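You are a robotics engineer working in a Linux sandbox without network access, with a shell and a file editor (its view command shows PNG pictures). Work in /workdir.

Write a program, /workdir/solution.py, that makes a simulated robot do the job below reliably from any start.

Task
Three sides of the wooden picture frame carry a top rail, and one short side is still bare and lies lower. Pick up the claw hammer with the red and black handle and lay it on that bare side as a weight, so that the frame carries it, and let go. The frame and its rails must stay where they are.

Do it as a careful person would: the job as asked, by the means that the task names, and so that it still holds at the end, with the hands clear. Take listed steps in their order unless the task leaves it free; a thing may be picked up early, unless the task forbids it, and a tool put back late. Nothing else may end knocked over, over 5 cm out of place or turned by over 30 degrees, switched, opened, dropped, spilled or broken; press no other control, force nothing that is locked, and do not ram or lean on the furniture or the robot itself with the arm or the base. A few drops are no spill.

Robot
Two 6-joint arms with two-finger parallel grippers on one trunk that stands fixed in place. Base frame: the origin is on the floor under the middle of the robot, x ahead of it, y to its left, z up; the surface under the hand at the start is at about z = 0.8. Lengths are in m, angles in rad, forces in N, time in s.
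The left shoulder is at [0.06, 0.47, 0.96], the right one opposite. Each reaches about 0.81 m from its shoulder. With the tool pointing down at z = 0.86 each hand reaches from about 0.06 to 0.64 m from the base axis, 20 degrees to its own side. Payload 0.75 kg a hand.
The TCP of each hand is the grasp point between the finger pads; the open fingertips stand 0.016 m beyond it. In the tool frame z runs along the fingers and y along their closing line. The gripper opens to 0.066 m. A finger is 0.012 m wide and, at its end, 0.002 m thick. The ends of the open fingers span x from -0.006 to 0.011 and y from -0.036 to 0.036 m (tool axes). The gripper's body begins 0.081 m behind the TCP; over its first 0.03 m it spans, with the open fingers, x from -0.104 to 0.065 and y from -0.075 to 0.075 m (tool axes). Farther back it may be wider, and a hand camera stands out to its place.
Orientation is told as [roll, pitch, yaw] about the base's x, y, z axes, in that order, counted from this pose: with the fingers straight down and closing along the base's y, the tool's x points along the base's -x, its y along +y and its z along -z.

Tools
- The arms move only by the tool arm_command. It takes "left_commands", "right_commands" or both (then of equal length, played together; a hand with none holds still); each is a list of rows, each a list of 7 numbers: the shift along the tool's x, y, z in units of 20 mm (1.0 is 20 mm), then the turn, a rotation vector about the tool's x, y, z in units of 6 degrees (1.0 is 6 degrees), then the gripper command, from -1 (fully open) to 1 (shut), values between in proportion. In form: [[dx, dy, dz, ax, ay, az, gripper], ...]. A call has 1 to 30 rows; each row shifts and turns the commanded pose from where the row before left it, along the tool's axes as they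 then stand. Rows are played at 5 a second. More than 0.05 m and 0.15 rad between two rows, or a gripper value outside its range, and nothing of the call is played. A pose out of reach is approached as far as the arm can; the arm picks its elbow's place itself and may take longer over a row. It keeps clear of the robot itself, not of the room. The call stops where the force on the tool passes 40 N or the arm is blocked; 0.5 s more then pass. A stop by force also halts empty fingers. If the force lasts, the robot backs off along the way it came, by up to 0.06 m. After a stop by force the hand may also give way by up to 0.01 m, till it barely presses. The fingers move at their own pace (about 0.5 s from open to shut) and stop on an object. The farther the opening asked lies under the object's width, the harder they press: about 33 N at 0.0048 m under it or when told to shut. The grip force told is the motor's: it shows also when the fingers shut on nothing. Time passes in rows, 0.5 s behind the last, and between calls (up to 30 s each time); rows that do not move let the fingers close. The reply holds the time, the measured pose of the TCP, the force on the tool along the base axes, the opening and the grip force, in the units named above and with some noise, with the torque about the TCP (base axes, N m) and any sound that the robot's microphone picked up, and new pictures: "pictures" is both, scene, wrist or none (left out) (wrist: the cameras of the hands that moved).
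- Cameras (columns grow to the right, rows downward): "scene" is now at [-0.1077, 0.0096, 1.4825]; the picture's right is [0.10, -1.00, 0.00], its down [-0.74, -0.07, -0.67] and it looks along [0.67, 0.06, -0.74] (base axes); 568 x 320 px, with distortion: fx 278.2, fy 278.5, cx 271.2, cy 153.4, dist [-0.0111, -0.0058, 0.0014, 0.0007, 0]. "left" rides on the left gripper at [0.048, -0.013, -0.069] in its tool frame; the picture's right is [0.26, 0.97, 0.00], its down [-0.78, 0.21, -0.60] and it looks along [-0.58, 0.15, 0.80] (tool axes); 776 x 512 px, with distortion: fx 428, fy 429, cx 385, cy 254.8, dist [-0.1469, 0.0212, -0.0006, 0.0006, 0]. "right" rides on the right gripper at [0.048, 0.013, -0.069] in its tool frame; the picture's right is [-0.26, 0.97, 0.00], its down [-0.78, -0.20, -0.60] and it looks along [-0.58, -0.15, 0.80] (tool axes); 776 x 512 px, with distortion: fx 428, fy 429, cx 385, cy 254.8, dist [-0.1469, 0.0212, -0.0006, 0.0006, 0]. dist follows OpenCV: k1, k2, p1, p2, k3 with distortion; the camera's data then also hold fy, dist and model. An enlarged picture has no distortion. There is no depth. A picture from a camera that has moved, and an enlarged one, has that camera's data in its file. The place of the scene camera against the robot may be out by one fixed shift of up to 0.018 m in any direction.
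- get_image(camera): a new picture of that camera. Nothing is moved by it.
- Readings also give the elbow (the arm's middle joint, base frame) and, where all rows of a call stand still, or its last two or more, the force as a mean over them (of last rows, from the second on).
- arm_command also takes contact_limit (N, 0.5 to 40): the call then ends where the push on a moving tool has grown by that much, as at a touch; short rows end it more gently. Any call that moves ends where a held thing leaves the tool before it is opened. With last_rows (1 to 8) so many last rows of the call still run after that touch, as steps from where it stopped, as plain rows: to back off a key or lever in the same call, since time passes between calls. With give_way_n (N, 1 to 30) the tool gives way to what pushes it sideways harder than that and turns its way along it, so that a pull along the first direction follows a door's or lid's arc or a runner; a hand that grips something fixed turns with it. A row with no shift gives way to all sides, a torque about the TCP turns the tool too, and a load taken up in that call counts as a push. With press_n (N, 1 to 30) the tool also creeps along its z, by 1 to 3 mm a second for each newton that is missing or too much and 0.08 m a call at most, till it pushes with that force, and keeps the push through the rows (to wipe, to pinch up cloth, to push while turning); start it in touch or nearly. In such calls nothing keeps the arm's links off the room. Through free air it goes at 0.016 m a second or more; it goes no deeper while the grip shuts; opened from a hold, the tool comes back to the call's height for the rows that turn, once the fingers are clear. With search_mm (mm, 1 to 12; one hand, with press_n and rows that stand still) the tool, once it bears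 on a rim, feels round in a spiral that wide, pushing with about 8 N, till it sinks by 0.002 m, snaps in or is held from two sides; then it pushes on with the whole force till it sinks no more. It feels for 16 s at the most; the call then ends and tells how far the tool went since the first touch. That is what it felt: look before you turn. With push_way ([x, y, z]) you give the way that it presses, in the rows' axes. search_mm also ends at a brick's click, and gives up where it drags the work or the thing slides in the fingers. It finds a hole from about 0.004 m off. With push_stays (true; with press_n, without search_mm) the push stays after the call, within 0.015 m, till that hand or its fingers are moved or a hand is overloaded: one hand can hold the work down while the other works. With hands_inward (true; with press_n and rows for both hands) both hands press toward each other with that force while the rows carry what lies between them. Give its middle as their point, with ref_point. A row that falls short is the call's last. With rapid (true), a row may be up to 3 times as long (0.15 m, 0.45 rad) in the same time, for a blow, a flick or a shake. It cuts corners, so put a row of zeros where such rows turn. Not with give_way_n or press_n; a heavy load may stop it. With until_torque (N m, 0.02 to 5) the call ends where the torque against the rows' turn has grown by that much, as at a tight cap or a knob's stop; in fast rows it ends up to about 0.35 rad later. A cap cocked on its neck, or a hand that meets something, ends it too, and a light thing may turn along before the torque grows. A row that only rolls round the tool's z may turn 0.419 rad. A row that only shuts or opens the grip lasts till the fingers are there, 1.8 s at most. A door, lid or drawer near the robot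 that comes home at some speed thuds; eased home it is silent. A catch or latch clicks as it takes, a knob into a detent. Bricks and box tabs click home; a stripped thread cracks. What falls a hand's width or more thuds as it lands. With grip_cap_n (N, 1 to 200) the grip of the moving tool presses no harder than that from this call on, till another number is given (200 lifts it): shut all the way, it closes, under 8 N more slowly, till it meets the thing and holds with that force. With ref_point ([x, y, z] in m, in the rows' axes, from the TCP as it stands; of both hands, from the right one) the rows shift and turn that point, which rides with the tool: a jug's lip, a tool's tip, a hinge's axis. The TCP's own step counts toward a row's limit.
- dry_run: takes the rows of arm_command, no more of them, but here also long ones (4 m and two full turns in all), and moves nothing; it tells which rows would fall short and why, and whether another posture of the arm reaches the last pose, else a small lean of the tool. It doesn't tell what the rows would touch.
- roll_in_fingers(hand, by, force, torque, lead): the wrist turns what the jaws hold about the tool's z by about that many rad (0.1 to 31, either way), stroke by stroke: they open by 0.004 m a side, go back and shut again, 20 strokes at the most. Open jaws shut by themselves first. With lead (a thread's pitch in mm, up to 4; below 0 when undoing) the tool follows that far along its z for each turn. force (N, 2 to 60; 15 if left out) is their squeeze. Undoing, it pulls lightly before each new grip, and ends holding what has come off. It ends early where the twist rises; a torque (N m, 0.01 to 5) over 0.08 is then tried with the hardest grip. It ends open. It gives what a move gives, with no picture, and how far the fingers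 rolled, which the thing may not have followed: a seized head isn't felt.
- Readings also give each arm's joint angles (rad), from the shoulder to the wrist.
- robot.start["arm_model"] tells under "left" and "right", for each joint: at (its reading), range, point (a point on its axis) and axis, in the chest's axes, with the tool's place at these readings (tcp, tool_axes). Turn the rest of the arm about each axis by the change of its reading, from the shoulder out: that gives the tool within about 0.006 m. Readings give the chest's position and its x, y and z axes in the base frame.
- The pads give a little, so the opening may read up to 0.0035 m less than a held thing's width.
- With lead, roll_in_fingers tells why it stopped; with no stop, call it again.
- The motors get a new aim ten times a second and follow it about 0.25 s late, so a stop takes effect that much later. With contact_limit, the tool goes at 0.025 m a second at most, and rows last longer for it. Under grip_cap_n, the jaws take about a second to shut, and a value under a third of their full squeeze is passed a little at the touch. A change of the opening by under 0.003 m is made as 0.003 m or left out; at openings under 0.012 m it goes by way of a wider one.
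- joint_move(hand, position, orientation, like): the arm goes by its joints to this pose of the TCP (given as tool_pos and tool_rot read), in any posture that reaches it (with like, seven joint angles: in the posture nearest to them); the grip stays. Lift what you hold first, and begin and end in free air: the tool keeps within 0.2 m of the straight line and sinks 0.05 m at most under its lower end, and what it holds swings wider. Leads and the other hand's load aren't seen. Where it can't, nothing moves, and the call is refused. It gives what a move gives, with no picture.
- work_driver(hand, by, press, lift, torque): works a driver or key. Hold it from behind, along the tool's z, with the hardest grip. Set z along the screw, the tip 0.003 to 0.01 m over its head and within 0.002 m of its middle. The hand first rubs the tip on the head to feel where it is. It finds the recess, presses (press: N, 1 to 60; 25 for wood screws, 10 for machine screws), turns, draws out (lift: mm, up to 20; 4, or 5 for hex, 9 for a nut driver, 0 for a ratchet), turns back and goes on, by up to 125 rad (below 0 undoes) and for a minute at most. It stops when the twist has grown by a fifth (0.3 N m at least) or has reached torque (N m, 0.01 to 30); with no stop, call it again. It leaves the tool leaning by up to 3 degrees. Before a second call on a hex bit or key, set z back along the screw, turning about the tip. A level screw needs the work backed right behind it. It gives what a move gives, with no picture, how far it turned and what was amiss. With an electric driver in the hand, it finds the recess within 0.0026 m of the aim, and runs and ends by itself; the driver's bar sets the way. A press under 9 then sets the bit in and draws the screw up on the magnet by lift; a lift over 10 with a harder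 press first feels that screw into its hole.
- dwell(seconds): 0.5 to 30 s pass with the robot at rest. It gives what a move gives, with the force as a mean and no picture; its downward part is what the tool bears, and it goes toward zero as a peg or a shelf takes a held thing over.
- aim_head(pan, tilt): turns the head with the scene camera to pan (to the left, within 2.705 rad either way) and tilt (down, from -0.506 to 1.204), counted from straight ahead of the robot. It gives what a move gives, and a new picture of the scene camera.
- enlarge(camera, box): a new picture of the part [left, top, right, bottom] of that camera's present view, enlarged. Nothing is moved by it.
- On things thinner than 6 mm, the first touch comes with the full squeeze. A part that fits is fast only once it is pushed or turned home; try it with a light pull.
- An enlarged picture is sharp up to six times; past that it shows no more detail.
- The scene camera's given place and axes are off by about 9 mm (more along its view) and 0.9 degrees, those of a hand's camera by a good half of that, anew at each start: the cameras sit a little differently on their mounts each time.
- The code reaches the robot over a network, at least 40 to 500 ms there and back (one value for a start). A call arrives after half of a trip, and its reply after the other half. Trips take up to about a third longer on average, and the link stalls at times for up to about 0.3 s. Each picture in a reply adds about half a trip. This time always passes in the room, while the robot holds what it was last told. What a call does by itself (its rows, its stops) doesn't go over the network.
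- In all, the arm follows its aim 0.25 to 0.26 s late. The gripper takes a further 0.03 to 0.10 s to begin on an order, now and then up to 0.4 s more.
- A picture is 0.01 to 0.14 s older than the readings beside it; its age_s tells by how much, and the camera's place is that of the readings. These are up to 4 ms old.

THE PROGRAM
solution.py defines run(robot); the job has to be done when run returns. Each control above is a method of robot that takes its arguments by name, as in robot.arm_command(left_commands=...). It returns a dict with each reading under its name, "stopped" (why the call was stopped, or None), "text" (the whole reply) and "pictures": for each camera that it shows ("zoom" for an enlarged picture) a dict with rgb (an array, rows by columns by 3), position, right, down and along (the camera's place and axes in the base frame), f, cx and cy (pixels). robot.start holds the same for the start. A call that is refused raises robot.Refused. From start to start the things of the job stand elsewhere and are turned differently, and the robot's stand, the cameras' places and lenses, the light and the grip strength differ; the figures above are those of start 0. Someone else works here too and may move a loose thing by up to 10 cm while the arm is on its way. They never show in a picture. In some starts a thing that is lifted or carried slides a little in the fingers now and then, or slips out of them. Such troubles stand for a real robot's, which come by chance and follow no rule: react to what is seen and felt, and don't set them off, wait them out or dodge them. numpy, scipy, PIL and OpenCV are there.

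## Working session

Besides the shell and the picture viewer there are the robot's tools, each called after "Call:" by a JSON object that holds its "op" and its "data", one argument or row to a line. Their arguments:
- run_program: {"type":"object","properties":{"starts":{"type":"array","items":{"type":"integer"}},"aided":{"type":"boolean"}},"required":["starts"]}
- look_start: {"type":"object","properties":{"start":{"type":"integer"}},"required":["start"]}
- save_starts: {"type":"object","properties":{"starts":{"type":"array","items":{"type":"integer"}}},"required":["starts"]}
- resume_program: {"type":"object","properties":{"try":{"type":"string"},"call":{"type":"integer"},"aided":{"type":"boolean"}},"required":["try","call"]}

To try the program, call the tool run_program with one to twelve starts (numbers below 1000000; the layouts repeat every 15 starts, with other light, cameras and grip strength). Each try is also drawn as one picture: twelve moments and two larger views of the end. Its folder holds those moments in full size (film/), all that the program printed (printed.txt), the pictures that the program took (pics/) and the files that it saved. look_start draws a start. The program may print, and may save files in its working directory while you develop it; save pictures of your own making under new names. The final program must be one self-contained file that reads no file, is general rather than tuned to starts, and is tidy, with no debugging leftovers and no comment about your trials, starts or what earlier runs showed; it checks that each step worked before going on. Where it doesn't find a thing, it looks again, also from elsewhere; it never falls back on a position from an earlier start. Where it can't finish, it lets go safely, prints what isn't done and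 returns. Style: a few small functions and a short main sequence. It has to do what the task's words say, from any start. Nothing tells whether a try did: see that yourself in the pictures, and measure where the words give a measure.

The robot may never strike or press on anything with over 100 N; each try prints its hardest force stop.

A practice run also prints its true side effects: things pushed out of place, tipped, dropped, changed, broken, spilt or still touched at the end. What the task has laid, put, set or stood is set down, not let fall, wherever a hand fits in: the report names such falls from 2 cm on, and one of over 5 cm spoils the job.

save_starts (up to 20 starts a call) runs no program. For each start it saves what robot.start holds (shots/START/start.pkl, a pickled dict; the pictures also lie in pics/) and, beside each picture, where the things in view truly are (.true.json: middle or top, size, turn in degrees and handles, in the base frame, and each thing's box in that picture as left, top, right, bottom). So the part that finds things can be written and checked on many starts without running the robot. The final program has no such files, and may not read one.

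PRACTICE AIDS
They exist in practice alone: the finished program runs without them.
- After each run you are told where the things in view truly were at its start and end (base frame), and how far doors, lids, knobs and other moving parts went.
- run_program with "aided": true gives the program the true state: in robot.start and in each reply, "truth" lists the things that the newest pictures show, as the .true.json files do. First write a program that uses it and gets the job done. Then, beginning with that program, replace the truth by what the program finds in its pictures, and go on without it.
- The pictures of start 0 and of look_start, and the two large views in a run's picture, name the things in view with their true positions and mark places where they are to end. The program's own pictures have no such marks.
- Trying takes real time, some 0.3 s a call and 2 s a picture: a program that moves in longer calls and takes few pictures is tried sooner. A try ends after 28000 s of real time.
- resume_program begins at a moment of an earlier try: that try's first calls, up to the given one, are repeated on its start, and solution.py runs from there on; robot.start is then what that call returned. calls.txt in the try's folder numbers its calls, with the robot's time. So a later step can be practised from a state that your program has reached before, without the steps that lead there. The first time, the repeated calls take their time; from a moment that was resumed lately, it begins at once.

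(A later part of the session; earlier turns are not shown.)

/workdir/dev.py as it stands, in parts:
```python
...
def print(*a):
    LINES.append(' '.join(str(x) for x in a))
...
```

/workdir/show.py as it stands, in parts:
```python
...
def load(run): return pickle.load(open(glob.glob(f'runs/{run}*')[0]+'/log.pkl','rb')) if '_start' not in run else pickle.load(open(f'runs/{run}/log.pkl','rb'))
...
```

```bash
cd /workdir && sed -n '120,330p' runs/007_start3/trace.txt | grep -E "g3[0-9]|g2[0-9]|watch|Looking|plan|err.*" | sed -E 's/ +/ /g; s/stopped in row ([0-9]+).*(passed its limit|changed by|held thing)[^.]*\.?/r\1 \2/' | awk '/^ err/{ if (p) print; next} {p=($0 ~ /g3[0-9]/); print}' | cut -c1-190 | head -70
```

```text
 #75 t141 r 4r p [526.6 -98.4 827.4] F [-4.6 -5. 4.9] w23.8 g33 TRUE (532 -107 813 y-5.0 p0.0) tilt 1 z[0.798, 0.828] 
 #77 t144 r 6r p [ 517.4 -105.9 831.8] F [ 5.1 4.7 -19.9] w23.4 g34 TRUE (521 -115 819 y-5.0 p0.0) tilt 2 z[0.8, 0.837] 
 err [ -9.2 -7.5 -50.6] [-3.3 3.8 0.1] D 0.528
 #78 t145 r 6r p [ 517.8 -105.7 833.7] F [-5.9 -6.2 -2.7] w23.4 g33 TRUE (522 -114 821 y-5.0 p0.0) tilt 2 z[0.803, 0.839] STOP r5 passed its limit
 #79 t147 r 18r CL p [ 517.4 -105.9 827.6] F [-7.7 -7.8 -2.1] w23.4 g33 TRUE (522 -114 813 y-5.0 p0.0) tilt 1 z[0.798, 0.828] STOP r5 changed by
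Looking again: the right arm was r5 passed its limit
plan right facing 1 lean 0.49 to (280 -62 813 y88.1 p0.0) strain 0.508 0.450
 #95 t177 r 4r p [ 517. -104. 834.9] F [-0.4 -0.6 6.4] w23.4 g33 TRUE (522 -112 813 y-5.0 p0.0) tilt 1 z[0.798, 0.828] 
 #97 t179 r 6r p [ 506.9 -112.6 837.1] F [ 4.5 5.2 -20.2] w23.0 g33 TRUE (510 -121 814 y-5.0 p0.0) tilt 2 z[0.797, 0.831] 
 err [-10.1 -8.6 -52.8] [-3.4 3.9 -0.1] D 0.518
 #98 t181 r 6r p [ 509.3 -110. 842.6] F [-4.7 -5.2 -2.5] w23.0 g33 TRUE (513 -119 818 y-5.0 p0.0) tilt 2 z[0.798, 0.838] STOP r5 passed its limit
 #99 t182 r 21r CL p [ 508.7 -110. 835.5] F [1.7 2.1 0. ] w23.0 g33 TRUE (512 -119 813 y-5.0 p0.0) tilt 1 z[0.798, 0.828] STOP r5 changed by
Looking again: the right arm was r5 passed its limit
plan right facing 1 lean 0.49 to (280 -62 813 y88.0 p0.0) strain 0.498 0.450
 #115 t212 r 4r p [ 506.8 -107.2 831.6] F [ 0.9 -0.6 6.3] w23.4 g33 TRUE (513 -116 813 y-5.0 p0.0) tilt 1 z[0.798, 0.828] 
 #117 t214 r 6r p [ 497.6 -115.1 835.7] F [ 5.5 5.1 -19.8] w23.4 g33 TRUE (502 -123 818 y-4.0 p0.0) tilt 2 z[0.801, 0.836] 
 err [ -9.2 -7.9 -50.9] [-3.5 3.8 -0.1] D 0.510
 #118 t216 r 6r p [ 497. -113.5 837.3] F [-1.5 -0.8 -4. ] w23.4 g33 TRUE (502 -122 821 y-4.0 p0.0) tilt 2 z[0.803, 0.839] STOP r4 passed its limit
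 #119 t218 r 20r CL p [ 497.7 -112.7 831.2] F [-5.3 -4.9 -2.2] w23.4 g33 TRUE (503 -121 813 y-4.0 p0.0) tilt 1 z[0.798, 0.828] STOP r6 changed by
Looking again: the right arm was r4 passed its limit
plan right facing 1 lean 0.49 to (280 -62 813 y88.0 p0.0) strain 0.488 0.450
Looking again: the hammer isn't where it was seen.
plan right facing 1 lean 0.49 to (280 -62 813 y88.0 p0.0) strain 0.488 0.450
 #144 t265 r 4r p [ 496.8 -109.3 829. ] F [0.3 0.7 6.1] w23.8 g33 TRUE (504 -118 813 y-4.0 p0.0) tilt 1 z[0.798, 0.828] 
 #146 t267 r 6r p [ 488.7 -116.5 842.5] F [ 5.7 4.4 -16.1] w23.8 g33 TRUE (494 -125 827 y-4.0 p0.0) tilt 1 z[0.811, 0.843] 
 err [ -8.1 -7.2 -41.5] [-2.9 3.1 -0.3] D 0.500
 #147 t268 r 5r p [ 495.3 -109.1 883.2] F [ 1.6 0.2 -16.5] w23.8 g33 TRUE (501 -117 863 y-4.0 p0.0) tilt 3 z[0.84, 0.886] 
 err [-1.5 0.2 -0.8] [0.1 0.1 0.3] D 0.502
watch hammer (491 -110 867 y0.3 p2.9) sight [ 7.5 -1. 6. 24.1] TRUE (502 -117 863 y-4.0 p0.0) tilt 3 z[0.84, 0.886]
 #149 t271 r 6r p [484. -96.6 887. ] F [ 17. 19.4 -10.7] w23.8 g33 TRUE (489 -104 871 y6.0 p0.0) tilt 2 z[0.853, 0.889] 
 err [1.9 1.1 2.7] [ 0.1 -0.4 -0.1] D 0.502
 #150 t272 r 5r p [465.1 -87.2 884.8] F [ 16.7 18.5 -11.4] w23.8 g33 TRUE (469 -94 869 y16.0 p0.0) tilt 3 z[0.85, 0.889] 
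 err [ 0.9 -0.8 0.5] [ 0. -0.3 -0.3] D 0.489
watch hammer (460 -90 869 y19.2 p0.6) sight [ 8.3 -1. 5.4 23.8] TRUE (469 -94 869 y16.0 p0.0) tilt 3 z[0.85, 0.889]
 #152 t274 r 5r p [445.8 -76.1 884.2] F [ 15.4 16.6 -11.9] w23.8 g33 TRUE (450 -83 870 y26.0 p0.0) tilt 4 z[0.847, 0.893] 
 err [ 1.2 -0.3 0.2] [0. 0.1 0. ] D 0.481
 #153 t276 r 5r p [420.6 -66.8 885.5] F [ 14.4 16.6 -11. ] w23.8 g33 TRUE (424 -73 871 y36.0 p0.0) tilt 4 z[0.848, 0.894] 
 err [-0.8 0. 1.5] [-0.5 -0.4 -0.1] D 0.470
watch hammer (416 -71 870 y38.9 p-0.3) sight [ 8.8 -0.8 4.8 24. ] TRUE (424 -73 871 y36.0 p0.0) tilt 4 z[0.848, 0.894]
 #155 t278 r 5r p [397.1 -60.1 883.6] F [ 14.7 16.9 -11.3] w23.8 g33 TRUE (401 -66 869 y46.0 p0.0) tilt 5 z[0.846, 0.892] 
 err [ 0.7 -0.8 -0. ] [ 0.4 -0.1 0.1] D 0.456
 #156 t279 r 5r p [369.4 -54. 885.3] F [ 13.9 16.4 -11.1] w23.8 g33 TRUE (372 -59 871 y56.0 p0.0) tilt 5 z[0.847, 0.895] 
 err [0.4 0.3 1.7] [0.1 0. 0.1] D 0.446
watch hammer (366 -61 870 y58.7 p1.1) sight [10. -0.7 4.3 23. ] TRUE (372 -59 871 y56.0 p0.0) tilt 5 z[0.847, 0.895]
 #158 t281 r 5r p [341.3 -51. 883.3] F [ 12.6 16.4 -12.7] w23.8 g34 TRUE (344 -57 871 y66.0 p0.0) tilt 5 z[0.845, 0.897] 
 err [ 0.7 -0.5 -0.3] [ 0. -0.4 0.1] D 0.438
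 #159 t283 r 5r p [310.5 -50.2 885.3] F [ 10.8 15.6 -13.4] w23.8 g34 TRUE (312 -56 867 y76.0 p0.0) tilt 8 z[0.844, 0.89] 
 err [0.2 0.5 1.7] [-0.1 -0.5 0.1] D 0.427
watch hammer (309 -58 867 y78.2 p2.3) sight [10.6 -0.5 6.9 20.8] TRUE (312 -56 867 y76.0 p0.0) tilt 8 z[0.844, 0.89]
 #161 t285 r 6r p [280.6 -53.2 886.1] F [ 10.4 15.5 -13.3] w23.8 g33 TRUE (282 -59 873 y86.0 p0.0) tilt 9 z[0.843, 0.902] 
 err [0.9 0.5 0.2] [-0.1 0. -0. ] D 0.423
watch hammer (280 -61 869 y87.9 p-0.2) sight [10.3 -0.3 6.7 20.8] TRUE (282 -59 873 y86.0 p0.0) tilt 9 z[0.843, 0.902]
 #164 t286 r 2r p [278.6 -45.2 892.9] F [ -2.6 -5.7 -10.1] w23.8 g33 TRUE (278 -51 878 y87.0 p0.0) tilt 9 z[0.851, 0.906] 
 err [-2.6 -2. 7.3] [ 0.5 -0.4 0.2] D 0.428
 #165 t288 r 2r p [280.9 -41.1 896.6] F [-10.3 -15. -6.1] w23.8 g33 TRUE (281 -47 881 y87.0 p0.0) tilt 8 z[0.855, 0.906] 
 err [-0.3 2.1 11. ] [ 1.2 -0.7 0.3] D 0.431
 #166 t288 r 2r p [280.7 -42.1 886.8] F [-10.5 -13.9 -5.3] w23.8 g32 TRUE (282 -48 873 y86.0 p0.0) tilt 9 z[0.844, 0.902] 
 err [-0.5 1.1 1.2] [0.2 0. 0.2] D 0.431
watch hammer (279 -61 869 y88.1 p-0.0) sight [10.5 -0.4 7.1 21. ] TRUE (282 -48 873 y86.0 p0.0) tilt 9 z[0.843, 0.902]
 #169 t290 r 4r p [282.7 -41.4 864.7] F [0.7 2.3 1.5] w23.8 g33 TRUE (284 -47 850 y86.0 p0.0) tilt 9 z[0.822, 0.878] 
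 err [2. 1.7 3.6] [ 0.2 -0.1 -0.1] D 0.427
 #170 t292 r 2r p [281.6 -43.3 860.9] F [0.5 0.9 1.1] w23.8 g33 TRUE (283 -49 847 y86.0 p0.0) tilt 9 z[0.818, 0.875] 
 err [ 0.9 -0.2 -0.2] [ 0.3 -0.1 -0.2] D 0.424
watch hammer (280 -61 843 y87.9 p0.2) sight [ 9.8 -0.4 7.2 21.1] TRUE (283 -49 846 y86.0 p0.0) tilt 9 z[0.818, 0.875]
 #173 t293 r 2r p [281.8 -43.2 851.7] F [1.6 1.4 1. ] w23.8 g33 TRUE (283 -49 838 y86.0 p0.0) tilt 9 z[0.809, 0.867] 
 err [0.5 0.2 0.7] [-0.2 -0. -0.2] D 0.423
 #174 t296 r 17r CL p [282.5 -40.3 830.6] F [-2.9 -1.3 -2.1] w23.8 g33 TRUE (282 -46 813 y87.0 p0.0) tilt 1 z[0.798, 0.828] STOP r11 changed by
 err [-7.7 -3. -3.2] [ 3. -0.8 -0.3] D 0.424
plan left facing -1 lean 0.49 to (283 330 826 y76.0 p-0.0) strain 0.486 0.450
```

```bash
cd /workdir && grep -E "g3[0-9]|g2[0-9]|watch|locate|Looking|plan|err.*" runs/006_start2/trace.txt 2>/dev/null| sed -E 's/ +/ /g; s/stopped in row ([0-9]+).*(passed its limit|changed by|held thing)[^.]*\.?/r\1 \2/' | awk '/^ err/{ if (p) print; next} {p=($0 ~ /g3[0-9]/); print}' | cut -c1-190 | head -80; ls runs/006_start2
```

```text
calls.txt
film
film.png
log.pkl
pics
printed.txt
solution.py
```

```bash
cd /workdir && awk '/plan left/{f=1} f' runs/007_start3/trace.txt | sed -E 's/ +/ /g; s/stopped in row ([0-9]+).*(passed its limit|changed by|held thing)[^.]*\.?/r\1 \2/' | cut -c1-200 | head -62; python3 - <<'E'
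import pickle
L=pickle.load(open('/workdir/runs/007_start0/log.pkl','rb'))
for e in (L[1],L[-1]):
    for n,t in e['truth'].items(): print(n,{k:v for k,v in t.items() if k in('centre','top','size','yaw','tilt')})
    print()
E
```

```text
plan left facing -1 lean 0.49 to (283 330 826 y76.0 p-0.0) strain 0.486 0.450
 #183 t314 l 20r p [286.5 32.1 944.8] F [-8.8 17. -4.6] w65.9 g0 TRUE (282 -46 813 y87.0 p0.0) tilt 1 z[0.798, 0.828] 
 err [ 2. 4. -3.2] [ 1.1 -0.3 0.5] D 0.521
best_match (280 -47 813 y91.3 p0.0) 1.32
fit_outline hamme (280 -47 813 y91.3 p0.0) -> (283 -39 818 y91.1 p0.3) {'shaft': 20, 'grip': 12, 'neck': 3, 'butt': 3}
 #185 t317 l 12r p [281.7 -37.5 881.1] F [ 2.8 -3.8 5.5] w65.9 g0 TRUE (282 -46 813 y87.0 p0.0) tilt 1 z[0.798, 0.828] 
 err [-1.5 -3. 4.1] [-0.6 0.1 -0.6] D 0.478
fit_outline hamme (283 -39 818 y91.1 p0.3) -> (280 -37 819 y91.5 p0.9) {'shaft': 16, 'grip': 12, 'collar': 3, 'butt': 3}
 #187 t319 l 4r p [281.6 -32.6 866. ] F [ 2.8 -3.3 5.3] w65.9 g0 TRUE (282 -46 813 y87.0 p0.0) tilt 1 z[0.798, 0.828] 
 err [1.2 0.3 0.5] [-0. 0.1 -0.2] D 0.474
 #188 t320 l 3r p [281.2 -33.1 855.4] F [ 1.8 -2.7 4.9] w65.9 g0 TRUE (282 -46 813 y87.0 p0.0) tilt 1 z[0.798, 0.828] 
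 err [ 0.8 -0.2 0.9] [-0. -0.3 0.3] D 0.471
 #189 t322 l 3r p [279. -32.2 842.9] F [ 2.2 -3.9 5.2] w65.9 g0 TRUE (282 -46 813 y87.0 p0.0) tilt 1 z[0.798, 0.828] 
 err [-1.4 0.7 -1.6] [ 0.1 0. -0.2] D 0.469
 #190 t324 l 12r CL p [279.5 -32.6 820.5] F [-1.4 2.3 -2.1] w65.9 g0 TRUE (282 -46 813 y87.0 p0.0) tilt 1 z[0.798, 0.828] STOP r12 changed by
 #191 t326 l 4r p [280.6 -29.3 819.7] F [0.3 3.5 0.6] w23.8 g32 TRUE (275 -44 813 y87.0 p0.0) tilt 1 z[0.798, 0.828] 
fit_outline hamme (281 -37 819 y91.5 p0.9) -> (276 -34 816 y92.7 p-0.9) {'shaft': 19, 'grip': 6, 'collar': 3, 'neck': 3, 'butt': 2}
 #193 t328 l 4r p [275.2 -25.9 829.5] F [ 10.4 -19.2 -13.9] w23.8 g33 TRUE (269 -40 822 y87.0 p0.0) tilt 1 z[0.806, 0.838] 
 err [ -5.5 4.5 -24.3] [ 2.8 1.5 -0.4] D 0.460
 #194 t330 l 4r p [279.5 -28.9 852.7] F [ 10.6 -19. -12.3] w23.4 g33 TRUE (273 -44 846 y87.0 p0.0) tilt 1 z[0.829, 0.862] 
 err [-1.2 1.5 -1.1] [ 0.1 0.3 -0.2] D 0.458
fit_outline hamme (275 -34 850 y92.5 p-5.3) -> (275 -31 850 y91.8 p0.1) {'shaft': 19, 'collar': 3, 'neck': 3}
watch hammer (275 -30 868 y91.8 p5.6) sight [ -0.3 -4.2 2.9 -30.7] TRUE (273 -44 845 y87.0 p0.0) tilt 1 z[0.829, 0.862]
 #196 t331 l 4r p [280.1 3.2 855.1] F [ 10.8 -17.3 -13.3] w23.4 g33 TRUE (272 -12 850 y86.0 p0.0) tilt 2 z[0.832, 0.868] 
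 err [-1.1 -2.6 2.4] [-0.7 0.2 -0.1] D 0.414
 #197 t333 l 5r p [285.4 40.8 869.6] F [-2.6 3.7 -2.3] w0.0 g25 TRUE (275 -1 827 y85.0 p0.0) tilt 5 z[0.798, 0.855] STOP r5 held thing
 #198 t335 l 4r p [288.4 40.5 871.1] F [ 1.4 0.5 -0.1] w35.9 g0 TRUE (263 1 827 y88.0 p0.0) tilt 5 z[0.798, 0.855] 
 #199 t336 l 4r p [288.4 40.1 872. ] F [-2. 2.8 0.9] w65.5 g0 TRUE (254 1 827 y90.0 p0.0) tilt 5 z[0.798, 0.855] 
 #200 t339 l 8r p [284.9 42.1 933.8] F [-1. 1.3 -9.1] w65.9 g0 TRUE (254 1 827 y90.0 p0.0) tilt 5 z[0.798, 0.855] 
Looking again: the hammer slipped out of the fingers.
 #201 t343 l 20r p [ 275.2 552.3 1116.6] F [ -7.8 -4.7 -11.9] w65.9 g0 TRUE (254 1 827 y90.0 p0.0) tilt 5 z[0.798, 0.855] 
 err [-4.9 2.3 -3.2] [-2.8 -1.3 -0.1] D 0.424
best_match (516 248 813 y-2.0 p-0.0) 0.61
fit_outline frame (225 258 813 y-2.0 p0.0) -> (231 259 813 y-2.0 p0.0) {'front': 9, 'near': 7, 'far': 9, 'left': 9, 'right': 9}
best_match (265 -10 813 y88.0 p0.0) 1.31
fit_outline hamme (265 -10 835 y88.0 p4.9) -> (252 -10 835 y89.9 p4.9) {'shaft': 20, 'grip': 9, 'collar': 3, 'neck': 3, 'butt': 3}
fit_outline hamme (252 -10 835 y89.9 p4.9) -> (251 -10 835 y90.0 p4.9) {'shaft': 20, 'grip': 7, 'collar': 3, 'neck': 3, 'butt': 2}
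fit_outline hamme (251 -10 835 y90.0 p4.9) -> (252 -10 835 y90.0 p4.9) {'shaft': 20, 'grip': 6, 'collar': 3, 'neck': 3, 'butt': 1}
survey frame (231 259 813 y-2.0 p0.0) true (231 267 813 y-2.0 p0.0) hammer (252 -10 835 y90.0 p4.9) TRUE (254 1 827 y90.0 p0.0) tilt 5 z[0.798, 0.855]
plan left facing -1 lean 0.49 to (283 330 826 y76.0 p0.0) strain 0.450 0.450
 #205 t350 l 18r p [254.5 67.3 971.5] F [-7.3 16.3 -5.3] w65.9 g0 TRUE (254 1 827 y90.0 p0.0) tilt 5 z[0.798, 0.855] 
 err [ 3. 3.9 -5.2] [1. 0.3 0.4] D 0.504
best_match (257 -0 835 y92.0 p0.0) 1.30
fit_outline hamme (257 -0 836 y92.0 p5.0) -> (254 7 839 y94.1 p5.2) {'shaft': 20, 'grip': 12, 'neck': 3, 'butt': 3}
 #207 t353 l 12r p [253.8 9.2 897.6] F [ 3.8 -6.8 3.5] w65.9 g0 TRUE (254 1 827 y90.0 p0.0) tilt 5 z[0.798, 0.855] 
 err [ 0.4 -1.2 -0.5] [ 0.5 -0.2 -0.5] D 0.446
fit_outline hamme (254 7 839 y94.1 p5.2) -> (251 6 839 y94.5 p5.7) {'shaft': 18, 'grip': 12, 'collar': 3, 'butt': 3}
 #209 t355 l 4r p [252.6 9.7 890.9] F [ 2.5 -2.7 6. ] w65.9 g0 TRUE (254 1 827 y90.0 p0.0) tilt 5 z[0.798, 0.855] 
 err [ 1.7 -0.5 5.1] [-0.8 -0.3 -0. ] D 0.440
 #210 t356 l 4r p [250.1 10.5 875.7] F [ 2.2 -3.9 5.6] w65.9 g0 TRUE (254 1 827 y90.0 p0.0) tilt 5 z[0.798, 0.855] 
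 err [-0.8 0.3 0.9] [0.1 0. 0.4] D 0.437
 #211 t358 l 3r p [250. 9.8 864.9] F [ 1.6 -3.5 5.6] w65.9 g0 TRUE (254 1 827 y90.0 p0.0) tilt 5 z[0.798, 0.855] 
 err [-0.9 -0.4 0.1] [ 0.2 0.4 -0.2] D 0.436
 #212 t361 l 13r CL p [250.8 9.5 828.9] F [ 0.6 -2.4 7.1] w65.9 g0 TRUE (254 1 827 y90.0 p0.0) tilt 5 z[0.798, 0.855] 
 #213 t364 l 13r p [248.6 13.5 926.5] F [ 0.1 1.9 -9.6] w65.9 g0 TRUE (252 3 827 y88.0 p0.0) tilt 5 z[0.798, 0.855] 
Looking again: the fingers didn't come down astride the shaft.
 #214 t369 l 21r p [ 275.8 554.1 1116.6] F [ -7.9 -5. -11.3] w65.9 g0 TRUE (252 3 827 y88.0 p0.0) tilt 5 z[0.798, 0.855] 
 err [-4.3 4.1 -3.2] [-3.2 -0.8 -0. ] D 0.426
best_match (516 248 813 y-2.0 p-0.0) 0.61
fit_outline frame (225 258 813 y-2.0 p0.0) -> (230 259 813 y-1.9 p-0.0) {'front': 9, 'near': 8, 'far': 9, 'left': 9, 'right': 9}
best_match (265 -5 813 y84.0 p0.0) 1.30
fit_outline hamme (265 -5 836 y84.0 p5.0) -> (249 -8 835 y88.1 p5.0) {'shaft': 20, 'grip': 10, 'collar': 3, 'neck': 3, 'butt': 3}
claw hammer {'centre': [0.38, -0.235, 0.813], 'size': [0.326, 0.132, 0.028], 'yaw': -144.0, 'tilt': 0}
frame front side {'top': [0.321, 0.216, 0.813], 'size': [0.452, 0.08], 'yaw': -92.0}
long mitred rail {'centre': [0.563, 0.015, 0.819], 'size': [0.582, 0.072, 0.013], 'yaw': -2.0, 'tilt': 0}
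picture frame {'centre': [0.576, 0.205, 0.806], 'size': [0.476, 0.6, 0.013], 'yaw': -90.0, 'tilt': 0}
knotty offcut {'centre': [0.32, 0.555, 0.806], 'size': [0.145, 0.119, 0.013], 'yaw': -89.0, 'tilt': 0}
belt sander plug {'centre': [0.393, 0.657, 0.812], 'size': [0.031, 0.023, 0.05], 'yaw': 162.0, 'tilt': 87}
black dust bag {'centre': [0.316, 0.842, 0.819]}
belt sander cord {'centre': [0.51, 0.731, 0.809]}
pliers {'centre': [0.334, -0.57, 0.808], 'size': [0.173, 0.04, 0.016], 'yaw': -52.0, 'tilt': 1}
sheet sander switch {'centre': [0.581, -0.563, 0.969]}
rear paper clamp {'centre': [0.519, -0.603, 0.819]}
sheet sander {'centre': [0.575, -0.57, 0.883], 'size': [0.275, 0.112, 0.166], 'yaw': 52.0, 'tilt': 0}

claw hammer {'centre': [0.309, 0.199, 0.826], 'size': [0.326, 0.132, 0.028], 'yaw': 75.0, 'tilt': 1}
frame front side {'top': [0.323, 0.227, 0.813], 'size': [0.452, 0.08], 'yaw': -94.0}
long mitred rail {'centre': [0.561, 0.024, 0.819], 'size': [0.582, 0.072, 0.013], 'yaw': -4.0, 'tilt': 0}
picture frame {'centre': [0.577, 0.211, 0.806], 'size': [0.476, 0.6, 0.013], 'yaw': -91.0, 'tilt': 0}
knotty offcut {'centre': [0.32, 0.555, 0.806], 'size': [0.145, 0.119, 0.013], 'yaw': -89.0, 'tilt': 0}
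belt sander plug {'centre': [0.393, 0.657, 0.812], 'size': [0.031, 0.023, 0.05], 'yaw': 162.0, 'tilt': 87}
black dust bag {'centre': [0.316, 0.842, 0.819]}
belt sander cord {'centre': [0.51, 0.731, 0.809]}
pliers {'centre': [0.334, -0.57, 0.808], 'size': [0.173, 0.04, 0.016], 'yaw': -52.0, 'tilt': 1}
sheet sander switch {'centre': [0.581, -0.563, 0.969]}
rear paper clamp {'centre': [0.519, -0.603, 0.819]}
sheet sander {'centre': [0.575, -0.57, 0.883], 'size': [0.275, 0.112, 0.166], 'yaw': 52.0, 'tilt': 0}
front paper clamp {'centre': [0.631, -0.46, 0.819]}
```

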